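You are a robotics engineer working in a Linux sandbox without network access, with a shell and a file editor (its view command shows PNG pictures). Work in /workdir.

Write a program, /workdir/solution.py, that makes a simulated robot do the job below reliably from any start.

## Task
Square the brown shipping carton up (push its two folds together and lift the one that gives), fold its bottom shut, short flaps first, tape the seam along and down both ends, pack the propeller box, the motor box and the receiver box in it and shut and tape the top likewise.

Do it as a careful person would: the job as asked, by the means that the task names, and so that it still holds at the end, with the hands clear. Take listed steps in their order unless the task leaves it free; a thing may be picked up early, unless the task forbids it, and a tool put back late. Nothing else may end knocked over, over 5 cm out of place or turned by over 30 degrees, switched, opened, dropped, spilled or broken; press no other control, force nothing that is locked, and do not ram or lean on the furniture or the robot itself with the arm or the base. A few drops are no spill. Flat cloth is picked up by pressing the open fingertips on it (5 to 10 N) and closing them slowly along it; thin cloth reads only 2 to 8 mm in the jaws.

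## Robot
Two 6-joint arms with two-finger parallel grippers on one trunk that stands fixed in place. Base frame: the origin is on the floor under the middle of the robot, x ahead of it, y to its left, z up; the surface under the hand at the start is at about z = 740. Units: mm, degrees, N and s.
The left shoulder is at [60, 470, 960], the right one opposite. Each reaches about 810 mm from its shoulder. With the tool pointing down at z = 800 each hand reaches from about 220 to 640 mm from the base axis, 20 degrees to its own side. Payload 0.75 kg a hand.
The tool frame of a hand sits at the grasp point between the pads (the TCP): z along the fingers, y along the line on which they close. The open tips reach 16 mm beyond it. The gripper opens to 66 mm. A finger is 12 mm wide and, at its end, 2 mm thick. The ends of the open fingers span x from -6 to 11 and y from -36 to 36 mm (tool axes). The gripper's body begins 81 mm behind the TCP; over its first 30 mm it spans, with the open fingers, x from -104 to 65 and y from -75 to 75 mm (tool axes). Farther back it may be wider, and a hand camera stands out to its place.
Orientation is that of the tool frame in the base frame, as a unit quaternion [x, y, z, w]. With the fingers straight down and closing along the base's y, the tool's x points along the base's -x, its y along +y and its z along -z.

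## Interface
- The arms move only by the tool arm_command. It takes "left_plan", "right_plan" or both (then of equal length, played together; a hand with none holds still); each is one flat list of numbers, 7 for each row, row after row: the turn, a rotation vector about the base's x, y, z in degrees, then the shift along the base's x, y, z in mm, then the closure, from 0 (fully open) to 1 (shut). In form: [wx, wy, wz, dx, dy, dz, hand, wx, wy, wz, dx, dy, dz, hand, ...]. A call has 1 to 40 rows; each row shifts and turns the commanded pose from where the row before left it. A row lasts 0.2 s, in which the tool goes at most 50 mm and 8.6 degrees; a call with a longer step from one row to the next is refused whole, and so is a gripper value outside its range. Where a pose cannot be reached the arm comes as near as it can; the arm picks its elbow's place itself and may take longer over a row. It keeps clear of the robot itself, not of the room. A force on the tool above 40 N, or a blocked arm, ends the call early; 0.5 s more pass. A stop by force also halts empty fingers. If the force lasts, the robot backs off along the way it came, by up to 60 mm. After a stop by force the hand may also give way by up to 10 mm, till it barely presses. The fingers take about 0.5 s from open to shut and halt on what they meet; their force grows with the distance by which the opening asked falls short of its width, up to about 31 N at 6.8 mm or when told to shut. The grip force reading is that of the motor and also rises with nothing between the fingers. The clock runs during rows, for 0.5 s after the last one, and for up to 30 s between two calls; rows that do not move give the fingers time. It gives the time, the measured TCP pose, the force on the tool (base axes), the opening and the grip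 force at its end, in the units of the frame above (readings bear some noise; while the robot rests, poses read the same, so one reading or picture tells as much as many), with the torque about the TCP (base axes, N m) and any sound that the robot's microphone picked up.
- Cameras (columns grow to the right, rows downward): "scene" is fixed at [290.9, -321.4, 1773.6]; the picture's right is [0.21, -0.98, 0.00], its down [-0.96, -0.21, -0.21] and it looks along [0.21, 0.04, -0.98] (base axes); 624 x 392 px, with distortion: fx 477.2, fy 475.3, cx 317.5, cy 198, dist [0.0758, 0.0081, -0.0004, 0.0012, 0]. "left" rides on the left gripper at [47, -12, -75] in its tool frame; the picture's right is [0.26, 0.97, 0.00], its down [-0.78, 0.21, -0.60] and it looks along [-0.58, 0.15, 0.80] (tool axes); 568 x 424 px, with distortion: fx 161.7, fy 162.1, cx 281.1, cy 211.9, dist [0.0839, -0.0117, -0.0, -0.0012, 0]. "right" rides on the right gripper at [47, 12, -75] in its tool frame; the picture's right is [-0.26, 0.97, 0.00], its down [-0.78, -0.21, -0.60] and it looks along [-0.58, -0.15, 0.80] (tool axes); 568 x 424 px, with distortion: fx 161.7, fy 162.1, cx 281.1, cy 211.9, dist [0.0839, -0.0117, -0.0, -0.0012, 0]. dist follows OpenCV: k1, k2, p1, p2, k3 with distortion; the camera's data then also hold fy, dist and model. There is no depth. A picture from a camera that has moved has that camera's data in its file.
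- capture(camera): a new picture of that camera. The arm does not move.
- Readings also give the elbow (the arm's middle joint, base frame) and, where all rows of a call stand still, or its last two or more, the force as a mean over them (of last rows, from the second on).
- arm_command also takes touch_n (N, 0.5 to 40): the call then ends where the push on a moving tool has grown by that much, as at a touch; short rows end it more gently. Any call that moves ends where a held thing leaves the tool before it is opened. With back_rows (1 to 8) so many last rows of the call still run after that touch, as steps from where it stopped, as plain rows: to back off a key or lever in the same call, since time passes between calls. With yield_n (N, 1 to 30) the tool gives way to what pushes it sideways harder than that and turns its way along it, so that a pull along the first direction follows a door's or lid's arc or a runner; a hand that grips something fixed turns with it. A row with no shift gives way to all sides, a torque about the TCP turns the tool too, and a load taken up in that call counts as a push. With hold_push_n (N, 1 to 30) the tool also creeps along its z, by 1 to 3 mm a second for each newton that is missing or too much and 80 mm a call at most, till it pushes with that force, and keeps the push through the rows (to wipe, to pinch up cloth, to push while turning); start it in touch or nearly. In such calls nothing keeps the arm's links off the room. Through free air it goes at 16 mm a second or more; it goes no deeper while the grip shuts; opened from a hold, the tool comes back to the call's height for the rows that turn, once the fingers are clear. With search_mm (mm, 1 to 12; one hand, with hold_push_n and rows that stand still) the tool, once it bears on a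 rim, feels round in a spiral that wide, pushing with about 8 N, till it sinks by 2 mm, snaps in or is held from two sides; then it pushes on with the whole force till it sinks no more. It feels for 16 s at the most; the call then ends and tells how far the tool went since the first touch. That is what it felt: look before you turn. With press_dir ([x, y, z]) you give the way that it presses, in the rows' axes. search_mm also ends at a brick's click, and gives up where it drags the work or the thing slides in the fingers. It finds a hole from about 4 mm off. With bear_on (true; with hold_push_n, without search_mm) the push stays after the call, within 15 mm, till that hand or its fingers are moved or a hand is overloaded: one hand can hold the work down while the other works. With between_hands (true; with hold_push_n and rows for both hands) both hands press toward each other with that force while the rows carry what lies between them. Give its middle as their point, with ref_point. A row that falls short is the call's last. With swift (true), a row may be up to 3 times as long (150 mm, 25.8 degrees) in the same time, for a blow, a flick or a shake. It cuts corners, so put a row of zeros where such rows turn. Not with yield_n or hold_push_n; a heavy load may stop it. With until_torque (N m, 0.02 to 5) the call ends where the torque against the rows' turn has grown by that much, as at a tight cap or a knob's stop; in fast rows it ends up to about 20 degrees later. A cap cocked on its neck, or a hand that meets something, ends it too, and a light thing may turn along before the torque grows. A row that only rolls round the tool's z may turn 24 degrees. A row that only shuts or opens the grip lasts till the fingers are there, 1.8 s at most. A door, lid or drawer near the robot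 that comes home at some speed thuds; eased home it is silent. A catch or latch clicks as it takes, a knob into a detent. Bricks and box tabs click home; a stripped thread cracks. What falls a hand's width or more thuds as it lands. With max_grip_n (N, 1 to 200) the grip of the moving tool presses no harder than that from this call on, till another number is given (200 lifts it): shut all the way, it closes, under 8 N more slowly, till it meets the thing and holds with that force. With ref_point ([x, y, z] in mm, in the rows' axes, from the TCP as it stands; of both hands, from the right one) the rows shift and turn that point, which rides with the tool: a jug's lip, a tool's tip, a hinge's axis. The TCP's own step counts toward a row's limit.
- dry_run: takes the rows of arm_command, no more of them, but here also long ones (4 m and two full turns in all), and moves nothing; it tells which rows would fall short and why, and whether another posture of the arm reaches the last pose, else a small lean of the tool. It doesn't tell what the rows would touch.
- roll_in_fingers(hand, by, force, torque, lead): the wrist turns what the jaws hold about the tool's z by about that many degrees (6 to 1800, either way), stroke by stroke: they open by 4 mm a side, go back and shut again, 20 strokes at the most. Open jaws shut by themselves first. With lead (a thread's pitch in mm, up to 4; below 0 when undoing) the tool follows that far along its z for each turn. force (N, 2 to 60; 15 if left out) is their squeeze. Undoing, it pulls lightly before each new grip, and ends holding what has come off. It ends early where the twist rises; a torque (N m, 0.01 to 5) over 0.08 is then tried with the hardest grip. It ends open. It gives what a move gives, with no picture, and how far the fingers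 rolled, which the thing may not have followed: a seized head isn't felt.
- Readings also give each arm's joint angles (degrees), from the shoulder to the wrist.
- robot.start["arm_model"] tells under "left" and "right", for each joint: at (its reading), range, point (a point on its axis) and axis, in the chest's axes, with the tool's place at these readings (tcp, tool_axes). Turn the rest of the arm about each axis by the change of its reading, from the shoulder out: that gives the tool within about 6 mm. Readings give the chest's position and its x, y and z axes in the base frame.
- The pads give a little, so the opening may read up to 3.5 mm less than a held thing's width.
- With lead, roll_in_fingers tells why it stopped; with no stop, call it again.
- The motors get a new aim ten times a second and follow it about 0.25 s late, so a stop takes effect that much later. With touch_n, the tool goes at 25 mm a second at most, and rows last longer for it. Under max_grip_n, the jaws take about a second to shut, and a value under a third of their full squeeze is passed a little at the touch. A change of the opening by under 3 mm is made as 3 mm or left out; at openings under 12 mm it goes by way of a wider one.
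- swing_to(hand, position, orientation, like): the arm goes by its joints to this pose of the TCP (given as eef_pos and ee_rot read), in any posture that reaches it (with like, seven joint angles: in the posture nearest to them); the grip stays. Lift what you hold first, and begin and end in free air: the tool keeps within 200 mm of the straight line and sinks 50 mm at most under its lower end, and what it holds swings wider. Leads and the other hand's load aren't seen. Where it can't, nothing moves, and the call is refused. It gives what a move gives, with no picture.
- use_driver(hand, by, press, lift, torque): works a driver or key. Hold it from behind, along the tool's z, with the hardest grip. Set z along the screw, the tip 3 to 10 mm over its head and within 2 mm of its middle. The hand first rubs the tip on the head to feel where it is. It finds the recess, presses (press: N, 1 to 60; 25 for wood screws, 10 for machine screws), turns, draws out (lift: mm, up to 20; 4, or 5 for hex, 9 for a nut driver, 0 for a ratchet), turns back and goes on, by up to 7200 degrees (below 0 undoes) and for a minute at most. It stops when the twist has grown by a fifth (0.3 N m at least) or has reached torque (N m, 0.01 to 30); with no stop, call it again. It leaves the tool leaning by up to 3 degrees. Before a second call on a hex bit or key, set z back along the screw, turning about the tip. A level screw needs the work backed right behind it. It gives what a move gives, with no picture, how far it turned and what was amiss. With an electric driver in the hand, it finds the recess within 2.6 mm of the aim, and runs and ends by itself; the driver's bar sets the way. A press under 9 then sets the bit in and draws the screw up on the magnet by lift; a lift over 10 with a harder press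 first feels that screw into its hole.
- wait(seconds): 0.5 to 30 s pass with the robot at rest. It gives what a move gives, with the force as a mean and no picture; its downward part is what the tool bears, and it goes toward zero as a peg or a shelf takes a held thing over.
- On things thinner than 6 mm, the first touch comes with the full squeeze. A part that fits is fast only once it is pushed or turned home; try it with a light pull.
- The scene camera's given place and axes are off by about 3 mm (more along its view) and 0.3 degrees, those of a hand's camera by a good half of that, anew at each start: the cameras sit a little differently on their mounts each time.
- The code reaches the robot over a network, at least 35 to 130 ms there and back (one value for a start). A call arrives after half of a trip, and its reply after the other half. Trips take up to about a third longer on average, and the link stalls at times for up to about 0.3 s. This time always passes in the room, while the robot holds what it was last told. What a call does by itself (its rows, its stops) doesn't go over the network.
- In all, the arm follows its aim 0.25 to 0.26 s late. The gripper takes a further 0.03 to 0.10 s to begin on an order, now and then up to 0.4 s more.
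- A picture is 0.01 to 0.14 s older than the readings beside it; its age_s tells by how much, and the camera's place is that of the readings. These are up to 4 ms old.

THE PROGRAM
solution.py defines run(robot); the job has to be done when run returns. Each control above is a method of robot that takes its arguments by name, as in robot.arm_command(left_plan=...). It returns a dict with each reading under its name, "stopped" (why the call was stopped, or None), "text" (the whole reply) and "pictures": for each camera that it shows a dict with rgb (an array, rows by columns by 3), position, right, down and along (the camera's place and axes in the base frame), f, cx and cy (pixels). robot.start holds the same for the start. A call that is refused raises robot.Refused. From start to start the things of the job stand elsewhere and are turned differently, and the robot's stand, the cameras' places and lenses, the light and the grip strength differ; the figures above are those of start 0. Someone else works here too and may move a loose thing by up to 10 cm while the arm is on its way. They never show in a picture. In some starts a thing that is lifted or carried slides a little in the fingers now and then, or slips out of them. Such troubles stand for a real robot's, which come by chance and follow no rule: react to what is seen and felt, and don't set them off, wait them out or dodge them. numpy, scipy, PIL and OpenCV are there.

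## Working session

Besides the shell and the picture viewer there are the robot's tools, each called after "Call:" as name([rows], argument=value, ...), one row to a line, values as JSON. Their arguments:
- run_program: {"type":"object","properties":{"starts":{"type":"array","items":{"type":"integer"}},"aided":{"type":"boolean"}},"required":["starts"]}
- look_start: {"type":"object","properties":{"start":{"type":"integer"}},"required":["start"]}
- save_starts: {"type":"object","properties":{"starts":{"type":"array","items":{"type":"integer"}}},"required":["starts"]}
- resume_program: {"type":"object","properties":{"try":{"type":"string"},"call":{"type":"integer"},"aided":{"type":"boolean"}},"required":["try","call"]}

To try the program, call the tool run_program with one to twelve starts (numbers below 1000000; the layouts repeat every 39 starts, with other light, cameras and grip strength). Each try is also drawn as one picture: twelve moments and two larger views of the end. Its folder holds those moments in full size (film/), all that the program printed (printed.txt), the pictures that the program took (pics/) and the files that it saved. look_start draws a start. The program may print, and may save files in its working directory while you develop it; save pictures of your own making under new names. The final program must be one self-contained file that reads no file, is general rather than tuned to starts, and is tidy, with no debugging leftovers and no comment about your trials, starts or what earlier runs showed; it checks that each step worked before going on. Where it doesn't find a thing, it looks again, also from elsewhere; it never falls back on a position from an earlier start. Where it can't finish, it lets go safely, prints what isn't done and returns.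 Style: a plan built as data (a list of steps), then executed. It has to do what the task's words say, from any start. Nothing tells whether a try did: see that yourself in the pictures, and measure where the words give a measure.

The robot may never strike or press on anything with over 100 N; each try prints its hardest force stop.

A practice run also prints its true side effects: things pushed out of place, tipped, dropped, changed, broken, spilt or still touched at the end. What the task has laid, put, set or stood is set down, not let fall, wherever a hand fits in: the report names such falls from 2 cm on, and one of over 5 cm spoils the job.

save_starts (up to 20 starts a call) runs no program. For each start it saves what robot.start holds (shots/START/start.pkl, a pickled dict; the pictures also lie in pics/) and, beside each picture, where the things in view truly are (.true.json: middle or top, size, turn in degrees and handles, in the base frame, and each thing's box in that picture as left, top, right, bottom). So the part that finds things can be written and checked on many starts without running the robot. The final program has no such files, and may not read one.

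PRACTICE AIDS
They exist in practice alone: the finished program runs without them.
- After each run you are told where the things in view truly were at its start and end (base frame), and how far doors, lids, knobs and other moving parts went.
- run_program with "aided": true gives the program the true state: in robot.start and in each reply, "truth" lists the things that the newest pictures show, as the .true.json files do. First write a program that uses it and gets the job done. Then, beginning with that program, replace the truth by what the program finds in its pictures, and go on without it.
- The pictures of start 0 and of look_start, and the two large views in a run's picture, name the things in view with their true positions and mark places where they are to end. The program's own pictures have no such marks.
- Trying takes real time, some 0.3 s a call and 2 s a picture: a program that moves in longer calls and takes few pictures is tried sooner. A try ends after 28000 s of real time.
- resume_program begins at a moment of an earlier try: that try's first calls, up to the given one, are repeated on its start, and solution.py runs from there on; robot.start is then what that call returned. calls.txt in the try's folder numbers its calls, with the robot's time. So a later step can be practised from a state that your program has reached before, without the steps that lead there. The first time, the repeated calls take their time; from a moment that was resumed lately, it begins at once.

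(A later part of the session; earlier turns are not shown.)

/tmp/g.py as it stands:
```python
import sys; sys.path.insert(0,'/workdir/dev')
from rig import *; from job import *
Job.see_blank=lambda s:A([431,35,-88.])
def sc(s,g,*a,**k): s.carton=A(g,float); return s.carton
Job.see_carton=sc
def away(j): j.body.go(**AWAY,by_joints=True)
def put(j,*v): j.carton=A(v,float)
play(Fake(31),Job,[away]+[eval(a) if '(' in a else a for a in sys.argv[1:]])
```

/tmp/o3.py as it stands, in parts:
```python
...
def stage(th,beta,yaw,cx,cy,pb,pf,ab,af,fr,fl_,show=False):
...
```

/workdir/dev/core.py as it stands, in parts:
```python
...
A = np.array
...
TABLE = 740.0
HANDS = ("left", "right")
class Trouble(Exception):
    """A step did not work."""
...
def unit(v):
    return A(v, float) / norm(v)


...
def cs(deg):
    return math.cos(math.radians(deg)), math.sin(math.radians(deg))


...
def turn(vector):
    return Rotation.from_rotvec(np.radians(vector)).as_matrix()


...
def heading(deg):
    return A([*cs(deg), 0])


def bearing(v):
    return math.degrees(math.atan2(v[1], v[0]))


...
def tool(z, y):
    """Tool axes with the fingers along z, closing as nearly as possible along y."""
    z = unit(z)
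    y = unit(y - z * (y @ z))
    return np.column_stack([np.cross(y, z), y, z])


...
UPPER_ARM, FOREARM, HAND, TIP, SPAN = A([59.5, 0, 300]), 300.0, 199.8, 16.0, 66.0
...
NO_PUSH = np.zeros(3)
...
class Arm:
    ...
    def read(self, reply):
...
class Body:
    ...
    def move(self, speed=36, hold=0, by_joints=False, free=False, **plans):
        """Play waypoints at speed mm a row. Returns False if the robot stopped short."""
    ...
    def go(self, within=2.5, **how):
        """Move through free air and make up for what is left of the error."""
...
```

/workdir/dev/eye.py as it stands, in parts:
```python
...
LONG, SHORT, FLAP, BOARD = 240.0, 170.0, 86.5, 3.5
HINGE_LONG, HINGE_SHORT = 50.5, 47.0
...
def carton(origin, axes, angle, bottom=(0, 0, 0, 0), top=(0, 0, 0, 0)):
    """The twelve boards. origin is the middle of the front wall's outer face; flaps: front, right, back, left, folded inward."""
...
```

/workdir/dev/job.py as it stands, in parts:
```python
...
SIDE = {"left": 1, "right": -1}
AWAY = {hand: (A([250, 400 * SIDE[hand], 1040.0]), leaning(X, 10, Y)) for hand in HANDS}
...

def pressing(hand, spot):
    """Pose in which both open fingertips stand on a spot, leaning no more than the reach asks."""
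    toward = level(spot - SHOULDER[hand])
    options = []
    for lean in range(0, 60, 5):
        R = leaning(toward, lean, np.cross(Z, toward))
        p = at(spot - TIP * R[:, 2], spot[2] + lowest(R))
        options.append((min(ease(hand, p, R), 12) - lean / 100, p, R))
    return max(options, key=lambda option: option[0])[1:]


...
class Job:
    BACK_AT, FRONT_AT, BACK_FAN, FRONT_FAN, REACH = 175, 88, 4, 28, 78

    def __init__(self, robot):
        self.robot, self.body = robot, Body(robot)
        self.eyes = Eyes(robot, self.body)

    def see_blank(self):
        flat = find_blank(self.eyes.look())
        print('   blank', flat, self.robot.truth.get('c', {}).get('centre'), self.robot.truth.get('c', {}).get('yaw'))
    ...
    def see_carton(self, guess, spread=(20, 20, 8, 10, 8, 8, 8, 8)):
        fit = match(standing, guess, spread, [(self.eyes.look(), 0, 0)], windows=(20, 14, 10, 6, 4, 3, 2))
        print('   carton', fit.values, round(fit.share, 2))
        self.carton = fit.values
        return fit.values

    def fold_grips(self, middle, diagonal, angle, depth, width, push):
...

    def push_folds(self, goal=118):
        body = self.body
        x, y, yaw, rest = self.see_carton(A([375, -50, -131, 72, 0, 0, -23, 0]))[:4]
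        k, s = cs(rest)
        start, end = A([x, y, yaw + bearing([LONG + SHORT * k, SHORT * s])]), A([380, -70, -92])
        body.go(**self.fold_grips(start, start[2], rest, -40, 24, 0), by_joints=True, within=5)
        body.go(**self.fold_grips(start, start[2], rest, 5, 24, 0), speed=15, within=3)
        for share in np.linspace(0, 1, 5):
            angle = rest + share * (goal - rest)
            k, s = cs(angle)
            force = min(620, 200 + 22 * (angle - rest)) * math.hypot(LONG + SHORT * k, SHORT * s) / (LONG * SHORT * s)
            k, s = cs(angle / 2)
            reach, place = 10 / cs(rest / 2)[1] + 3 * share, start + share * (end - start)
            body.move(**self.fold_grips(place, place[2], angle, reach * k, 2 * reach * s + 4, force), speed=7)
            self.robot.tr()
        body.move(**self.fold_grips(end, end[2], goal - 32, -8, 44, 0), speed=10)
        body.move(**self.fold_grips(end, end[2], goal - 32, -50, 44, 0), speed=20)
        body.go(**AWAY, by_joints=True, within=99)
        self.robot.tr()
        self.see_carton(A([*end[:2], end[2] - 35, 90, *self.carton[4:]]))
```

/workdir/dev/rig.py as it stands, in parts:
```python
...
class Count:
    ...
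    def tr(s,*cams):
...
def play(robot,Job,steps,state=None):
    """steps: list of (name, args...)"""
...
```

```bash
cd /workdir; python3 - <<'E'
s=open('dev/job.py').read()
a=s.index('    def push_folds')
s=s[:a]+'''    def push_folds(self, guess=(375, -50, -131, 66, 0, 0, -23, 0), end=(360, -30, -97)):
        body, end, goal = self.body, A(end, float), 131
        self.see_carton(A(guess, float))
        for attempt in range(4):
            x, y, yaw, rest = self.carton[:4]
            if rest > 88:
                break
            k, s = cs(rest)
            start = A([x, y, yaw + bearing([LONG + SHORT * k, SHORT * s])])
            width = 24 + (rest - 63) * 0.6
            if attempt == 0:
                body.go(**self.fold_grips(start, start[2], rest, -45, width, 0), by_joints=True, within=5)
            body.go(**self.fold_grips(start, start[2], rest, -8, width, 0), speed=15, within=3)
            stages = []
            for share in np.linspace(0, 1, 6):
                angle = rest + share * (goal - rest)
                k, s = cs(angle)
                force = min(550, 16 * (angle - rest)) * math.hypot(LONG + SHORT * k, SHORT * s) / (LONG * SHORT * s)
                k, s = cs(angle / 2)
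                reach, place = width / 2 / cs(rest / 2)[1] + share, start + share * (end - start)
                stages.append(self.fold_grips(place, place[2], angle, reach * k - 8, 2 * reach * s, force))
            body.move(**{hand: [stage[hand] for stage in stages] for hand in HANDS}, speed=8)
            self.robot.tr()
            body.move(**self.fold_grips(end, end[2], 88, -10, 48, 0), speed=10)
            body.go(**self.fold_grips(end, end[2], 88, -45, 48, 0), speed=20, within=99)
            self.robot.tr()
            goal += (90 - self.see_carton(A([*end[:2], end[2] - 35, 88, *self.carton[4:]]))[3]) / 0.9
        body.go(**AWAY, by_joints=True, within=99)

    def fold_flaps(self, short, goal):
        body = self.body
        x, y, yaw, _, *flaps = self.carton
        middle = A([x, y, TABLE + HINGE_LONG + (0 if self.upright else FLAP)])
        u, h = heading(yaw), heading(yaw + 90)
        ways = {}
        for hand, side in SIDE.items():
            if short:
                inward, reach, moment = side * u, 55, 290
                hinge = middle - inward * (LONG + BOARD) / 2 + HINGE_SHORT * Z + 15 * h
                R = stance(yaw, *{"left": (80, 17, -90), "right": (-170, 17, 0)}[hand])
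            else:
                inward, reach, moment = side * h, 52, 400
                hinge = middle - inward * (SHORT + BOARD) / 2 + HINGE_LONG * Z
                R = stance(yaw, *{"left": (90, 28, 0), "right": (-110, 25, 0)}[hand])
            rest = flaps[(0 if hand == "left" else 2) - short]
            ways[hand] = []
            for bend in np.r_[min(rest, 0) - 22, np.linspace(0, goal, 7)]:
                k, s = cs(bend)
                normal = k * inward - s * Z
                tip = hinge + reach * (k * Z + s * inward) - 6 * normal
                ways[hand].append((tip - R @ [3.5, 0, TIP], R, 1, np.clip(bend / 35, 0, 1) * moment / reach * normal))
        body.go(**{hand: (way[0][0] + 50 * Z, way[0][1], 0.97) for hand, way in ways.items()}, by_joints=True, within=9)
        body.go(**{hand: way[0] for hand, way in ways.items()}, speed=20, within=4)
        for part in (slice(1, 3), slice(3, 5), slice(5, 8)):
            body.move(**{hand: way[part] for hand, way in ways.items()}, speed=9)
            self.robot.tr()
        body.move(**{hand: [way[5][:3] + (NO_PUSH,), (way[5][0] + 75 * Z,)] for hand, way in ways.items()}, speed=14)
        body.go(**AWAY, by_joints=True, within=99)
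        self.robot.tr()
        self.see_carton(A([x, y, yaw, 90, *(55 * (not short) + f * short for f in flaps)]) * [1, 1, 1, 1, 1, 0, 1, 0] + [0, 0, 0, 0, 0, 90, 0, 90])
'''
s=s.replace("    BACK_AT, FRONT_AT,","    upright = False\n    BACK_AT, FRONT_AT,")
s=s.replace('''def pressing(''','''def stance(yaw, swing, lean, roll):
    """Tool axes that point down, leaning toward the bearing yaw + swing, with the camera on the side yaw + roll."""
    return turn(lean * heading(yaw + swing - 90)) @ tool(-Z, heading(yaw + roll - 90))


def pressing(''')
open('dev/job.py','w').write(s)
E
cat > solution.py <<'E'
import sys; sys.path.insert(0,'/workdir/dev')
from rig import *; from job import *
def run(robot):
    play(robot,Job,[('push_folds',(377,-67,-125,82,0,0,-23,0)),('fold_flaps',True,132),('fold_flaps',False,92)],'041_start31/108.pkl')
E
python3 /tmp/g.py "(put,360,-30,-132,90,0,0,-23,0)" "('fold_flaps',True,132)" "('fold_flaps',False,92)" 2>&1 | grep -v "^\[" | cut -c9- | tail -18
```

```text
hh 188 plat 204 tab 299 thing 999 l[-24 -36 126   4  81 -25] q6>81 r[ 24 -36 126  -4  81  25] q6>81
60 -30 -132 90 0 0 -23 0
flaps True 132
hh 155 plat 211 tab 306 thing 999 l[-43  35  44  -3  84  -1] q6>81 r[ 56  -6 103   1  66   8] q6>66
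hh 155 plat 161 tab 256 thing 999 l[-43  33  57  -3  73  -1] q6>73 r[ 56  -4 111   1  57   8] q6>57
hh 58 plat 163 tab 258 thing 999 l[-49  34  55  -2  75  -6] q6>74 r[ 55   3 101   1  59   7] q6>58
hh 13 plat 136 tab 227 thing 999 l[-52  36  58  -1  71  -9] q6>71 r[54 10 97  1 56  6] q6>56
hh 12 plat 102 tab 168 thing 999 l[-50  37  66   0  61  -9] q6>60 r[ 55  14 104   1  46   6] q6>46
hh 10 plat 112 tab 184 thing 999 l[-52  36  44   0  82 -10] q6>63 r[54  9 87  1 67  6] q6>49
hh 41 plat 203 tab 298 thing 999 l[-24 -36 126   4  81 -25] q6>81 r[ 24 -36 126  -4  81  25] q6>68
flaps False 92
hh 184 plat 207 tab 288 thing 999 l[ -68    5   93   14   58 -121] q6>57 r[ 32  35  48  25  94 -13] q6>82
hh 184 plat 157 tab 239 thing 999 l[ -68    7  100   16   49 -124] q6>49 r[ 32  35  58  25  85 -18] q6>85
hh 86 plat 158 tab 243 thing 999 l[ -65   12   91   14   51 -120] q6>49 r[ 39  32  60  25  85 -12] q6>84
hh 27 plat 144 tab 239 thing 999 l[ -64   18   87   14   51 -119] q6>51 r[ 43  32  64  25  81 -11] q6>81
hh 12 plat 117 tab 196 thing 999 l[ -64   23   87   13   47 -119] q6>46 r[ 42  32  70  24  74 -12] q6>74
hh 24 plat 128 tab 216 thing 999 l[ -64   17   74   11   63 -115] q6>49 r[41 31 50 24 92 -4] q6>77
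hh 58 plat 215 tab 310 thing 999 l[-24 -36 126   4  81 -25] q6>65 r[ 24 -36 126  -4  81  25] q6>81
```

Call:
resume_program(try="041_start31", call=108, aided=true)

```text
start 31: the program ran to its end; ended at 188 s after 39 calls; force stops 1, the hardest at 41 N; side effects: none; picture: runs/042_start31/film.png
truly, at the start (base frame, mm): brown shipping carton middle [416.0, -46.0, 742.0], turned -87.0 degrees; propeller box middle [431.0, 207.0, 757.0], turned -108.0 degrees; brown shipping carton inside top [371.0, -48.0, 828.0], turned -87.0 degrees; motor box middle [327.0, 258.0, 760.0], turned 94.0 degrees; receiver box middle [642.0, 177.0, 755.0], turned 137.0 degrees; brown shipping carton left bottom flap middle [324.0, -15.0, 749.0], turned to 0.0 degrees (shut 90.0, open 0.0); brown shipping carton front bottom flap middle [322.0, -50.0, 742.0], turned to 0.0 degrees (shut 90.0, open 0.0); brown shipping carton left wall middle [414.0, -11.0, 749.0], turned to 2.0 degrees (shut 90.0, open 0.0); brown shipping carton back bottom flap middle [330.0, -220.0, 752.0], turned to 0.0 degrees (shut 90.0, open 0.0); brown shipping carton left top flap middle [504.0, -6.0, 749.0], turned to 0.0 degrees (shut 90.0, open 0.0); brown shipping carton back wall middle [424.0, -215.0, 752.0], turned to 178.0 degrees (shut 90.0, open 0.0); brown shipping carton front top flap middle [510.0, -41.0, 742.0], turned to 0.0 degrees (shut 90.0, open 0.0); brown shipping carton back top flap middle [518.0, -211.0, 752.0], turned to 0.0 degrees (shut 90.0, open 0.0)
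truly, at the end (base frame, mm): brown shipping carton middle [283.0, -208.0, 876.0], turned -146.0 degrees; propeller box middle [430.0, 234.0, 757.0], turned -109.0 degrees; brown shipping carton inside top [332.0, -280.0, 921.0], turned -146.0 degrees; motor box middle [327.0, 258.0, 760.0], turned 94.0 degrees; receiver box middle [642.0, 177.0, 755.0], turned 137.0 degrees; brown shipping carton back bottom flap middle [299.0, -399.0, 965.0], turned to -30.0 degrees (shut 90.0, open 0.0); brown shipping carton right bottom flap middle [191.0, -362.0, 966.0], turned to 8.8 degrees (shut 90.0, open 0.0); brown shipping carton back wall middle [287.0, -381.0, 876.0], turned to 123.7 degrees (shut 90.0, open 0.0); brown shipping carton right wall middle [184.0, -363.0, 876.0], turned to 56.3 degrees (shut 90.0, open 0.0); brown shipping carton front bottom flap middle [279.0, -203.0, 970.0], turned to -8.4 degrees (shut 90.0, open 0.0); brown shipping carton left bottom flap middle [380.0, -227.0, 966.0], turned to 8.1 degrees (shut 90.0, open 0.0); brown shipping carton back top flap middle [287.0, -381.0, 783.0], turned to 0.8 degrees (shut 90.0, open 0.0); brown shipping carton right top flap middle [184.0, -362.0, 786.0], turned to 0.2 degrees (shut 90.0, open 0.0); brown shipping carton left wall middle [386.0, -227.0, 876.0], turned to 56.3 degrees (shut 90.0, open 0.0); brown shipping carton front top flap middle [281.0, -205.0, 783.0], turned to -4.8 degrees (shut 90.0, open 0.0); brown shipping carton left top flap middle [387.0, -227.0, 786.0], turned to -1.0 degrees (shut 90.0, open 0.0)
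truly, parts that move: brown shipping carton left bottom flap turns from 90 (shut) to 0 (open) degrees: 0 at the start, -1.4 to 20.6 on the way, 8.1 at the end; brown shipping carton front bottom flap turns from 90 (shut) to 0 (open) degrees: 0 at the start, -23.7 to 1.8 on the way, -8.4 at the end; brown shipping carton left wall turns from 90 (shut) to 0 (open) degrees: 2 at the start, 2 to 129.5 on the way, 56.3 at the end; brown shipping carton back bottom flap turns from 90 (shut) to 0 (open) degrees: 0 at the start, -57.7 to 0 on the way, -30 at the end; brown shipping carton left top flap turns from 90 (shut) to 0 (open) degrees: 0 at the start, -1.3 to 0 on the way, -1 at the end; brown shipping carton back wall turns from 90 (shut) to 0 (open) degrees: 178 at the start, 50.5 to 178 on the way, 123.7 at the end; brown shipping carton front top flap turns from 90 (shut) to 0 (open) degrees: 0 at the start, -9 to 1.5 on the way, -4.8 at the end; brown shipping carton back top flap turns from 90 (shut) to 0 (open) degrees: 0 at the start, -1.5 to 3.2 on the way, 0.8 at the end
```

```bash
cd /workdir; dev/L; dev/V 1
```

```text
/workdir/runs/042_start31
== push_folds (377, -67, -125, 82, 0, 0, -23, 0)
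   carton [ 376.7  -67.3 -125.4   81.8    0.6   -1.2  -24.3   -0.6] 0.92
[110 138s]  L p[378 148 880] e[-1 -1 -3] r[0 0 0] F[-5 3 3] w36 R p[373 -282 881] e[-2 1 -3] r[0 1 1] F[-6 0 3] w36
[111 139s]  L p[382 112 883] e[-1 1 -1] r[0 0 0] F[-5 4 3] w36 R p[369 -246 881] e[-1 0 -3] r[0 0 0] F[8 0 -6] w36
[112 140s]  R p[371 -246 883] e[0 0 -1] r[0 0 0] F[9 0 -6] w36
[113 144s]  L p[367 71 880] e[-1 0 -3] r[0 0 0] F[8 -2 -7] w52 R p[349 -129 886] e[-2 2 2] r[0 0 0] F[-7 -6 3] w52
    truth [275.0, -2.0, 876.0] -147.0 90 BBF=-23 BW=50 LW=130 RW=130
[115 147s]  L p[378 142 883] e[1 0 -1] r[0 0 0] F[-6 2 3] w48 R p[341 -203 882] e[-2 0 -2] r[0 0 0] F[8 2 -7] w48
[116 148s]  L p[375 178 881] e[0 0 -3] r[0 0 0] F[6 -4 -6] w48 R p[342 -236 883] e[-2 1 -1] r[0 0 0] F[6 2 -6] w48
    truth [292.0, 29.0, 876.0] -132.0 90 BBF=-23 BW=92 LW=88 RW=88
   carton [ 356.   -27.9 -132.    88.1    0.1   -0.9  -23.9   -0.6] 0.96
[119 152s]  L p[248 398 1043] e[-2 -2 3] r[-1 0 0] F[3 -2 2] w48 R p[247 -400 1041] e[-3 0 1] r[1 0 0] F[1 1 -5] w48
   saved 119
== fold_flaps True 132
[120 156s]  L p[463 73 1032] e[-3 -1 -6] r[0 1 0] F[-10 9 -5] w1 R p[263 -151 1036] e[-4 -1 -2] r[0 0 0] F[-4 -6 -4] w3
[121 157s]  L p[467 74 982] e[1 0 -7] r[0 0 0] F[12 -12 1] w0 R p[268 -150 988] e[1 0 -1] r[0 0 0] F[1 1 4] w0
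[122 158s]  L p[466 75 984] e[0 1 -4] r[1 1 0] F[4 -3 -4] w0
[123 159s]  L p[466 74 987] e[0 0 -2] r[0 0 0] F[8 -7 -3] w0
[124 161s]  L p[435 40 998] e[-3 -3 4] r[0 0 0] F[-2 6 0] w0 R p[295 -120 991] e[-1 -1 -3] r[0 0 0] F[-8 -9 -3] w0
    truth [332.0, 4.0, 876.0] -110.0 90 BBF=-23 fBF=-5 LBF=14 RBF=7 BW=121 LW=59 RW=59
[126 163s]  L p[421 23 976] e[5 4 8] r[0 0 1] F[4 0 11] w0 R p[318 -97 968] e[1 -3 -1] r[0 0 0] F[-9 -14 7] w0
    truth BBF=-25 fBF=-9 LBF=12 RBF=26 BW=152 LW=28 RW=28
[128 165s] stopped in row 9 (right hand): the force on the tool passed  L p[430 21 948] e[0 0 0] r[0 0 0] F[-2 3 2] w0 R p[332 -90 953] e[0 0 0] r[0 0 0] F[-3 -2 2] w0
    truth BBF=-32 fBF=-24 LBF=21 RBF=25 BTF=3 fTF=-9 RTF=-2 BW=158 LW=22 RW=22
[130 167s]  L p[413 13 1040] e[2 0 17] r[-1 -2 -1] F[-10 12 -5] w0 R p[324 -87 1025] e[2 3 1] r[0 0 0] F[1 1 -7] w0
[131 171s]  L p[249 399 1059] e[-1 -1 19] r[-1 -3 -1] F[5 -3 4] w0 R p[252 -398 1049] e[2 2 9] r[0 -1 -1] F[5 3 3] w0
    truth [313.0, -285.0, 929.0] -147.0 117 BBF=-30 fBF=-10 LBF=8 RBF=8 fTF=-5 BW=122 LW=58
   carton [ 368.9  -35.3 -137.9   87.9   -2.    90.   -23.9   90. ] 0.04
   saved 133
== fold_flaps False 92
[134 174s]  L p[292 57 1032] e[2 0 -5] r[2 0 0] F[-3 7 -2] w2 R p[466 -138 1021] e[6 -4 -4] r[0 1 -1] F[-14 -7 -4] w2
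[135 175s]  L p[291 59 983] e[0 2 -4] r[1 0 0] F[0 0 3] w0 R p[462 -137 969] e[2 -2 -5] r[0 0 0] F[9 4 2] w0
[136 176s]  L p[291 59 981] e[0 2 -6] r[1 0 0] F[3 -7 -1] w0 R p[461 -135 972] e[1 0 -2] r[0 0 0] F[10 5 0] w0
[137 177s]  L p[292 55 987] e[2 -2 1] r[0 0 0] F[0 -1 -4] w0
[138 179s]  L p[318 32 993] e[4 1 0] r[0 0 0] F[-4 8 -2] w0 R p[414 -88 990] e[-13 10 -4] r[0 1 1] F[14 10 2] w0
    truth [280.0, -205.0, 876.0] -143.0 90 BBF=-30 fBF=-9 LBF=8 RBF=9 fTF=-4 BW=126 LW=54
[140 181s]  L p[336 16 974] e[6 4 -8] r[0 0 0] F[-5 8 -2] w0 R p[391 -66 976] e[-19 13 -7] r[0 1 2] F[2 1 4] w0
    truth [280.0, -205.0, 876.0] -143.0 90 BBF=-30 fBF=-9 LBF=8 RBF=9 fTF=-4 BW=126 LW=54
[142 182s]  L p[343 5 930] e[0 6 -16] r[2 1 1] F[0 0 4] w0 R p[395 -70 936] e[-2 -5 -11] r[-2 1 0] F[1 2 3] w0
    truth [283.0, -208.0, 876.0] -146.0 90 BBF=-30 fBF=-8 LBF=8 RBF=9 fTF=-5 BW=124 LW=56
[144 185s]  L p[338 2 1043] e[1 -3 -4] r[0 0 0] F[2 -2 -4] w0 R p[402 -72 1048] e[-1 0 0] r[0 0 0] F[-12 -8 -6] w0
[145 188s]  L p[249 395 1042] e[-1 -5 2] r[-2 -2 -1] F[5 -4 1] w0 R p[249 -399 1046] e[-1 1 6] r[0 -1 0] F[5 2 4] w0
    truth [283.0, -208.0, 876.0] -146.0 90 BBF=-30 fBF=-8 LBF=8 RBF=9 fTF=-5 BW=124 LW=56
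   carton [ 369.3  -28.9 -139.1   92.8   55.    90.    55.    90. ] 0.14
   saved 147
0:135_scene 1:136_scene 2:142_scene 3:145_scene 4:146_scene 5:154_scene 6:156_scene 7:158_scene 8:161_scene 9:162_scene 10:168_scene 11:170_scene 12:172_scene 13:175_scene 14:176_scene
```

```bash
cd /workdir; dev/V 2 1 4 5 6 7
```

```text
(no output)
```

View /workdir/v/a.png

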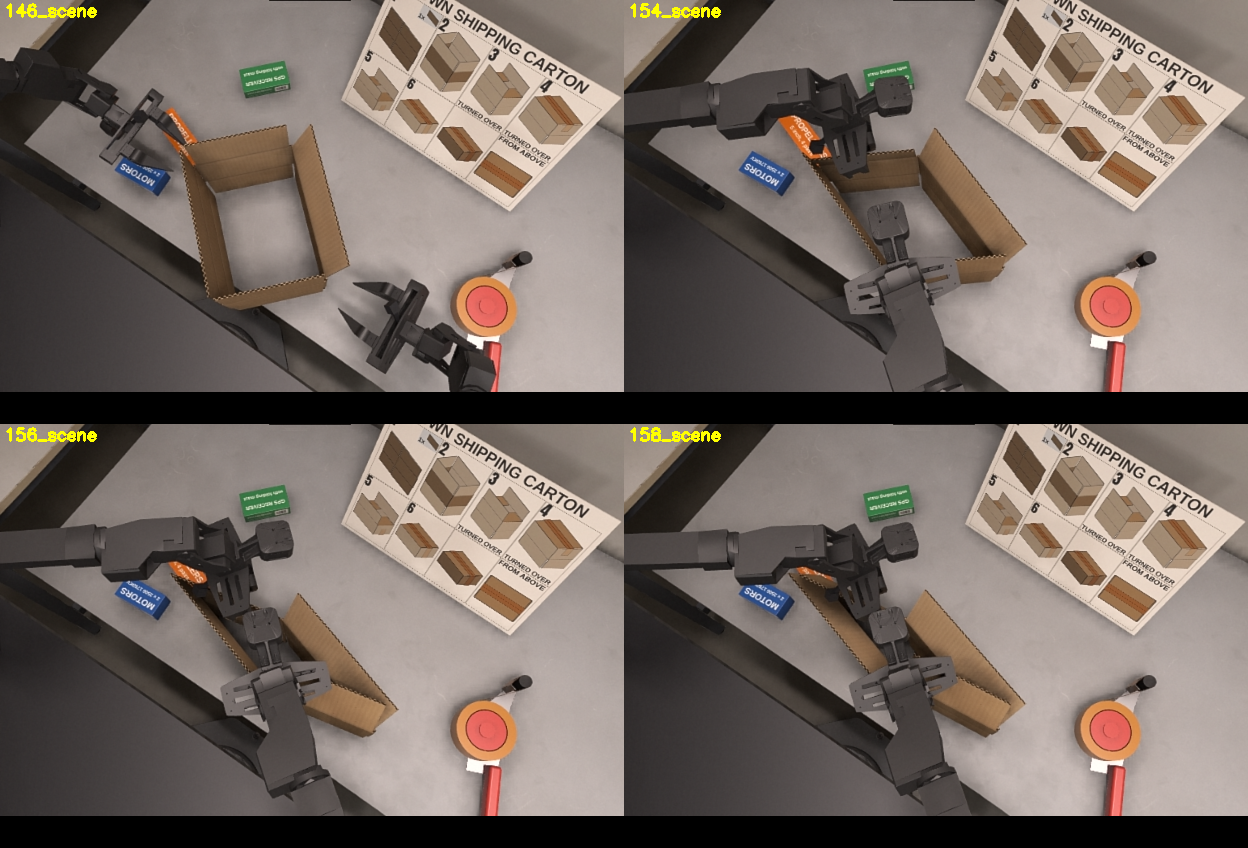

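```bash
cd /workdir; python3 - <<'E'
s=open('dev/job.py').read()
a=s.index('            rest = flaps[')
b=s.index('        body.go(**AWAY, by_joints=True, within=99)\n        self.robot.tr()\n        self.see_carton(A([x, y, yaw, 90')
s=s[:a]+'''            rest = flaps[(0 if hand == "left" else 2) - short]
            ways[hand] = []
            for bend, reach in ((min(rest, 0) - 14, 78), (0, 79), (15, 78), (30, 74), (45, 68), (65, 60), (85, 55), (105, 53), (goal, 53)):
                k, s = cs(min(bend, goal))
                normal = k * inward - s * Z
                tip = hinge + reach * (k * Z + s * inward) - 5 * normal
                ways[hand].append((tip - R @ [3.5, 0, TIP], R, 1, np.clip(bend / 35, 0, 1) * moment / reach * unit(normal - 0.7 * Z)))
        body.go(**{hand: (way[0][0] + 40 * Z, way[0][1], 0.97) for hand, way in ways.items()}, by_joints=True, within=9)
        body.go(**{hand: way[0] for hand, way in ways.items()}, speed=20)
        for part in (slice(1, 3), slice(3, 4), slice(4, 5), slice(5, 7), slice(7, 9)):
            body.move(**{hand: way[part] for hand, way in ways.items()}, speed=9)
            t = self.robot.tr()
            if t and abs(t.get('c right wall', t.get('c left wall', {'now': 90}))['now'] - 90) > 25: raise Trouble('sheared')
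        body.move(**{hand: [way[6][:3] + (NO_PUSH,), (way[6][0] + 75 * Z,)] for hand, way in ways.items()}, speed=14)
'''+s[b:]
open('dev/job.py','w').write(s)
E
cat > solution.py <<'E'
import sys; sys.path.insert(0,'/workdir/dev')
from rig import *; from job import *
def run(robot):
    play(robot,Job,[('fold_flaps',True,132),('fold_flaps',False,92)],'042_start31/119.pkl')
E
python3 /tmp/g.py "(put,360,-30,-132,90,0,0,-23,0)" "('fold_flaps',True,132)" "('fold_flaps',False,92)" 2>&1 | grep -v "^\[" | cut -c9-60 | tail -18
```

```text
hh 188 plat 204 tab 299 thing 999 l[-24 -36 126   4 
60 -30 -132 90 0 0 -23 0
flaps True 132
hh 150 plat 218 tab 313 thing 999 l[-44  36  39  -2 
hh 150 plat 187 tab 282 thing 999 l[-44  34  51  -2 
hh 67 plat 188 tab 282 thing 999 l[-48  35  49  -1  
k (most recent call last):
/workdir/dev/rig.py", line 75, in play
 getattr(job,st[0])(*st[1:]) if isinstance(st[0],str
 ~~~~~~~~~~~~~~~~~~^^^^^^^^^
/workdir/dev/job.py", line 212, in fold_flaps
 and abs(t.get('c right wall', t.get('c left wall', 
                                                    
uble: sheared
```

Call:
resume_program(try="042_start31", call=119, aided=true)

```text
start 31: the program ran to its end; ended at 160 s after 5 calls; force stops 0; side effects: spares carton left bottom is still touched; spares carton right bottom is still touched; picture: runs/043_start31/film.png
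truly, at the start (base frame, mm): brown shipping carton middle [416.0, -46.0, 742.0], turned -87.0 degrees; propeller box middle [431.0, 207.0, 757.0], turned -108.0 degrees; brown shipping carton inside top [371.0, -48.0, 828.0], turned -87.0 degrees; motor box middle [327.0, 258.0, 760.0], turned 94.0 degrees; receiver box middle [642.0, 177.0, 755.0], turned 137.0 degrees; brown shipping carton left bottom flap middle [324.0, -15.0, 749.0], turned to 0.0 degrees (shut 90.0, open 0.0); brown shipping carton front bottom flap middle [322.0, -50.0, 742.0], turned to 0.0 degrees (shut 90.0, open 0.0); brown shipping carton left wall middle [414.0, -11.0, 749.0], turned to 2.0 degrees (shut 90.0, open 0.0); brown shipping carton back bottom flap middle [330.0, -220.0, 752.0], turned to 0.0 degrees (shut 90.0, open 0.0); brown shipping carton left top flap middle [504.0, -6.0, 749.0], turned to 0.0 degrees (shut 90.0, open 0.0); brown shipping carton back wall middle [424.0, -215.0, 752.0], turned to 178.0 degrees (shut 90.0, open 0.0); brown shipping carton front top flap middle [510.0, -41.0, 742.0], turned to 0.0 degrees (shut 90.0, open 0.0); brown shipping carton back top flap middle [518.0, -211.0, 752.0], turned to 0.0 degrees (shut 90.0, open 0.0)
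truly, at the end (base frame, mm): brown shipping carton middle [321.0, 30.0, 876.0], turned -116.0 degrees; propeller box middle [430.0, 234.0, 757.0], turned -109.0 degrees; brown shipping carton inside top [399.0, -7.0, 921.0], turned -116.0 degrees; motor box middle [327.0, 258.0, 760.0], turned 94.0 degrees; receiver box middle [642.0, 177.0, 755.0], turned 137.0 degrees; brown shipping carton right bottom flap middle [321.0, -147.0, 966.0], turned to 4.9 degrees (shut 90.0, open 0.0); brown shipping carton left bottom flap middle [421.0, 67.0, 966.0], turned to 6.2 degrees (shut 90.0, open 0.0); brown shipping carton front bottom flap middle [320.0, 31.0, 970.0], turned to -1.3 degrees (shut 90.0, open 0.0); brown shipping carton right wall middle [318.0, -149.0, 876.0], turned to 60.9 degrees (shut 90.0, open 0.0); brown shipping carton left wall middle [425.0, 69.0, 876.0], turned to 60.9 degrees (shut 90.0, open 0.0); brown shipping carton back bottom flap middle [438.0, -118.0, 967.0], turned to -23.4 degrees (shut 90.0, open 0.0); brown shipping carton back wall middle [423.0, -110.0, 876.0], turned to 119.1 degrees (shut 90.0, open 0.0); brown shipping carton right top flap middle [319.0, -149.0, 787.0], turned to 1.3 degrees (shut 90.0, open 0.0); brown shipping carton left top flap middle [426.0, 70.0, 787.0], turned to -1.0 degrees (shut 90.0, open 0.0); brown shipping carton back top flap middle [422.0, -110.0, 783.0], turned to 0.5 degrees (shut 90.0, open 0.0); brown shipping carton front top flap middle [321.0, 30.0, 783.0], turned to 0.3 degrees (shut 90.0, open 0.0)
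truly, parts that move: brown shipping carton left bottom flap turns from 90 (shut) to 0 (open) degrees: 0 at the start, -1.3 to 6.3 on the way, 6.2 at the end; brown shipping carton front bottom flap turns from 90 (shut) to 0 (open) degrees: 0 at the start, -1.4 to 0 on the way, -1.3 at the end; brown shipping carton left wall turns from 90 (shut) to 0 (open) degrees: 2 at the start, 2 to 129.5 on the way, 60.9 at the end; brown shipping carton back bottom flap turns from 90 (shut) to 0 (open) degrees: 0 at the start, -23.4 to 0 on the way, -23.4 at the end; brown shipping carton left top flap turns from 90 (shut) to 0 (open) degrees: 0 at the start, -1 to 0 on the way, -1 at the end; brown shipping carton back wall turns from 90 (shut) to 0 (open) degrees: 178 at the start, 50.5 to 178 on the way, 119.1 at the end; brown shipping carton front top flap turns from 90 (shut) to 0 (open) degrees: 0 at the start, 0 to 0.5 on the way, 0.3 at the end; brown shipping carton back top flap turns from 90 (shut) to 0 (open) degrees: 0 at the start, 0 to 0.8 on the way, 0.5 at the end
```

```bash
cd /workdir; dev/L; dev/V 1
```

```text
/workdir/runs/043_start31
== fold_flaps True 132
[120 156s]  L p[463 72 1050] e[-2 -1 -4] r[0 1 0] F[-11 10 -6] w1 R p[265 -149 1052] e[-4 -1 -2] r[0 0 0] F[-4 -7 -3] w3
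[121 157s]  L p[465 72 1005] e[0 0 -10] r[1 1 0] F[14 -13 3] w0 R p[268 -148 1014] e[-1 0 -1] r[0 0 0] F[0 0 4] w0
[122 158s]  L p[464 72 1013] e[0 0 -2] r[0 0 0] F[12 -12 3] w0
[123 160s]  L p[439 42 1025] e[1 0 8] r[-1 -1 0] F[-1 3 1] w0 R p[294 -118 1013] e[-2 0 -4] r[0 0 0] F[-6 -8 -4] w0
    truth [321.0, 30.0, 876.0] -116.0 90 BBF=-23 LBF=6 RBF=5 BW=119 LW=61 RW=61
Traceback (most recent call last):
  File "/workdir/dev/rig.py", line 75, in play
    try: getattr(job,st[0])(*st[1:]) if isinstance(st[0],str) else st[0](job,*st[1:])
         ~~~~~~~~~~~~~~~~~~^^^^^^^^^
  File "/workdir/dev/job.py", line 212, in fold_flaps
    if t and abs(t.get('c right wall', t.get('c left wall', {'now': 90}))['now'] - 90) > 25: raise Trouble('sheared')
                                                                                             ^^^^^^^^^^^^^^^^^^^^^^^^
core.Trouble: sheared

0:156_scene
```

```bash
cd /workdir; python3 - <<'E'
s=open('dev/job.py').read()
s=s.replace("end=(360, -30, -97)","end=(350, 30, -95)")
s=s.replace('''+ HINGE_SHORT * Z + 15 * h
                R = stance(yaw, *{"left": (80, 17, -90), "right": (-170, 17, 0)}[hand])''','''+ HINGE_SHORT * Z + 5 * h
                R = stance(yaw, *{"left": (0, 25, 180), "right": (180, 25, 0)}[hand])''')
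s=s.replace("ways[hand].append((tip - R @ [3.5, 0, TIP], R, 1,","ways[hand].append((tip - R @ [3.5, 0, TIP], R, 0 if short else 1,")
s=s.replace("way[0][1], 0.97)","way[0][1], way[0][2])")
s=s.replace("((min(rest, 0) - 14, 78), (0, 79), (15, 78), (30, 74), (45, 68), (65, 60), (85, 55), (105, 53), (goal, 53))","((min(rest, 0) - 12, 70), (0, 70), (15, 70), (30, 69), (45, 67), (65, 64), (85, 60), (105, 57), (goal, 55))")
s=s.replace("if t and abs(","if not isinstance(t.get('c'), dict) or t['c']['tilt'] > 50 and abs(").replace("if not isinstance(t.get('c'), dict) or t['c']['tilt'] > 50 and abs(","if type(self.robot.r).__name__ != 'Fake' and abs(")
open('dev/job.py','w').write(s)
E
cat > solution.py <<'E'
import sys; sys.path.insert(0,'/workdir/dev')
from rig import *; from job import *
def run(robot):
    play(robot,Job,[('push_folds',(377,-67,-125,82,0,0,-23,0)),('fold_flaps',True,132),('fold_flaps',False,92)],'041_start31/108.pkl')
E
python3 /tmp/g.py "(put,350,30,-130,90,0,0,-23,0)" "('fold_flaps',True,132)" "('fold_flaps',False,92)" 2>&1 | grep -v "^\[" | cut -c9- | tail -20
```

```text
hh 77 plat 169 tab 263 thing 999 l[-38  33  58 -25  92  93] q6>91 r[63 10 93 -7 54 17] q6>53
hh 51 plat 156 tab 251 thing 999 l[-39  33  60 -25  89  92] q6>89 r[63 13 91 -7 53 16] q6>52
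hh 28 plat 113 tab 208 thing 999 l[-40  34  66 -25  82  94] q6>81 r[63 18 92 -7 47 17] q6>47
hh 31 plat 76 tab 164 thing 999 l[-37  36  71 -25  76  98] q6>76 r[ 63  18 100  -9  39  19] q6>38
hh 28 plat 82 tab 177 thing 999 l[-40  32  53 -25  94  88] q6>78 r[63 14 82 -6 60 15] q6>41
hh 45 plat 201 tab 296 thing 999 l[-24 -36 126   4  81 -25] q6>81 r[ 24 -36 126  -4  81  25] q6>61
flaps False 92
^^^^^^^^^
/workdir/dev/core.py", line 250, in go
ot self.move(free=True, **how):
   ~~~~~~~~~^^^^^^^^^^^^^^^^^^
/workdir/dev/core.py", line 229, in move
 = self.rows({h: p if isinstance(p, list) else [p] for h, p in plans.items()}, speed, by_joints)
/workdir/dev/core.py", line 214, in rows
s = [forward(hand, q) for q in np.linspace(q0, self[hand].solve(p, R, None), 9)]
                                               ~~~~~~~~~~~~~~~~^^^^^^^^^^^^
/workdir/dev/core.py", line 157, in solve
e Trouble(f"the {self.hand} hand cannot reach {p.round()}")
uble: the right hand cannot reach [ 456.  -57. 1037.]
```

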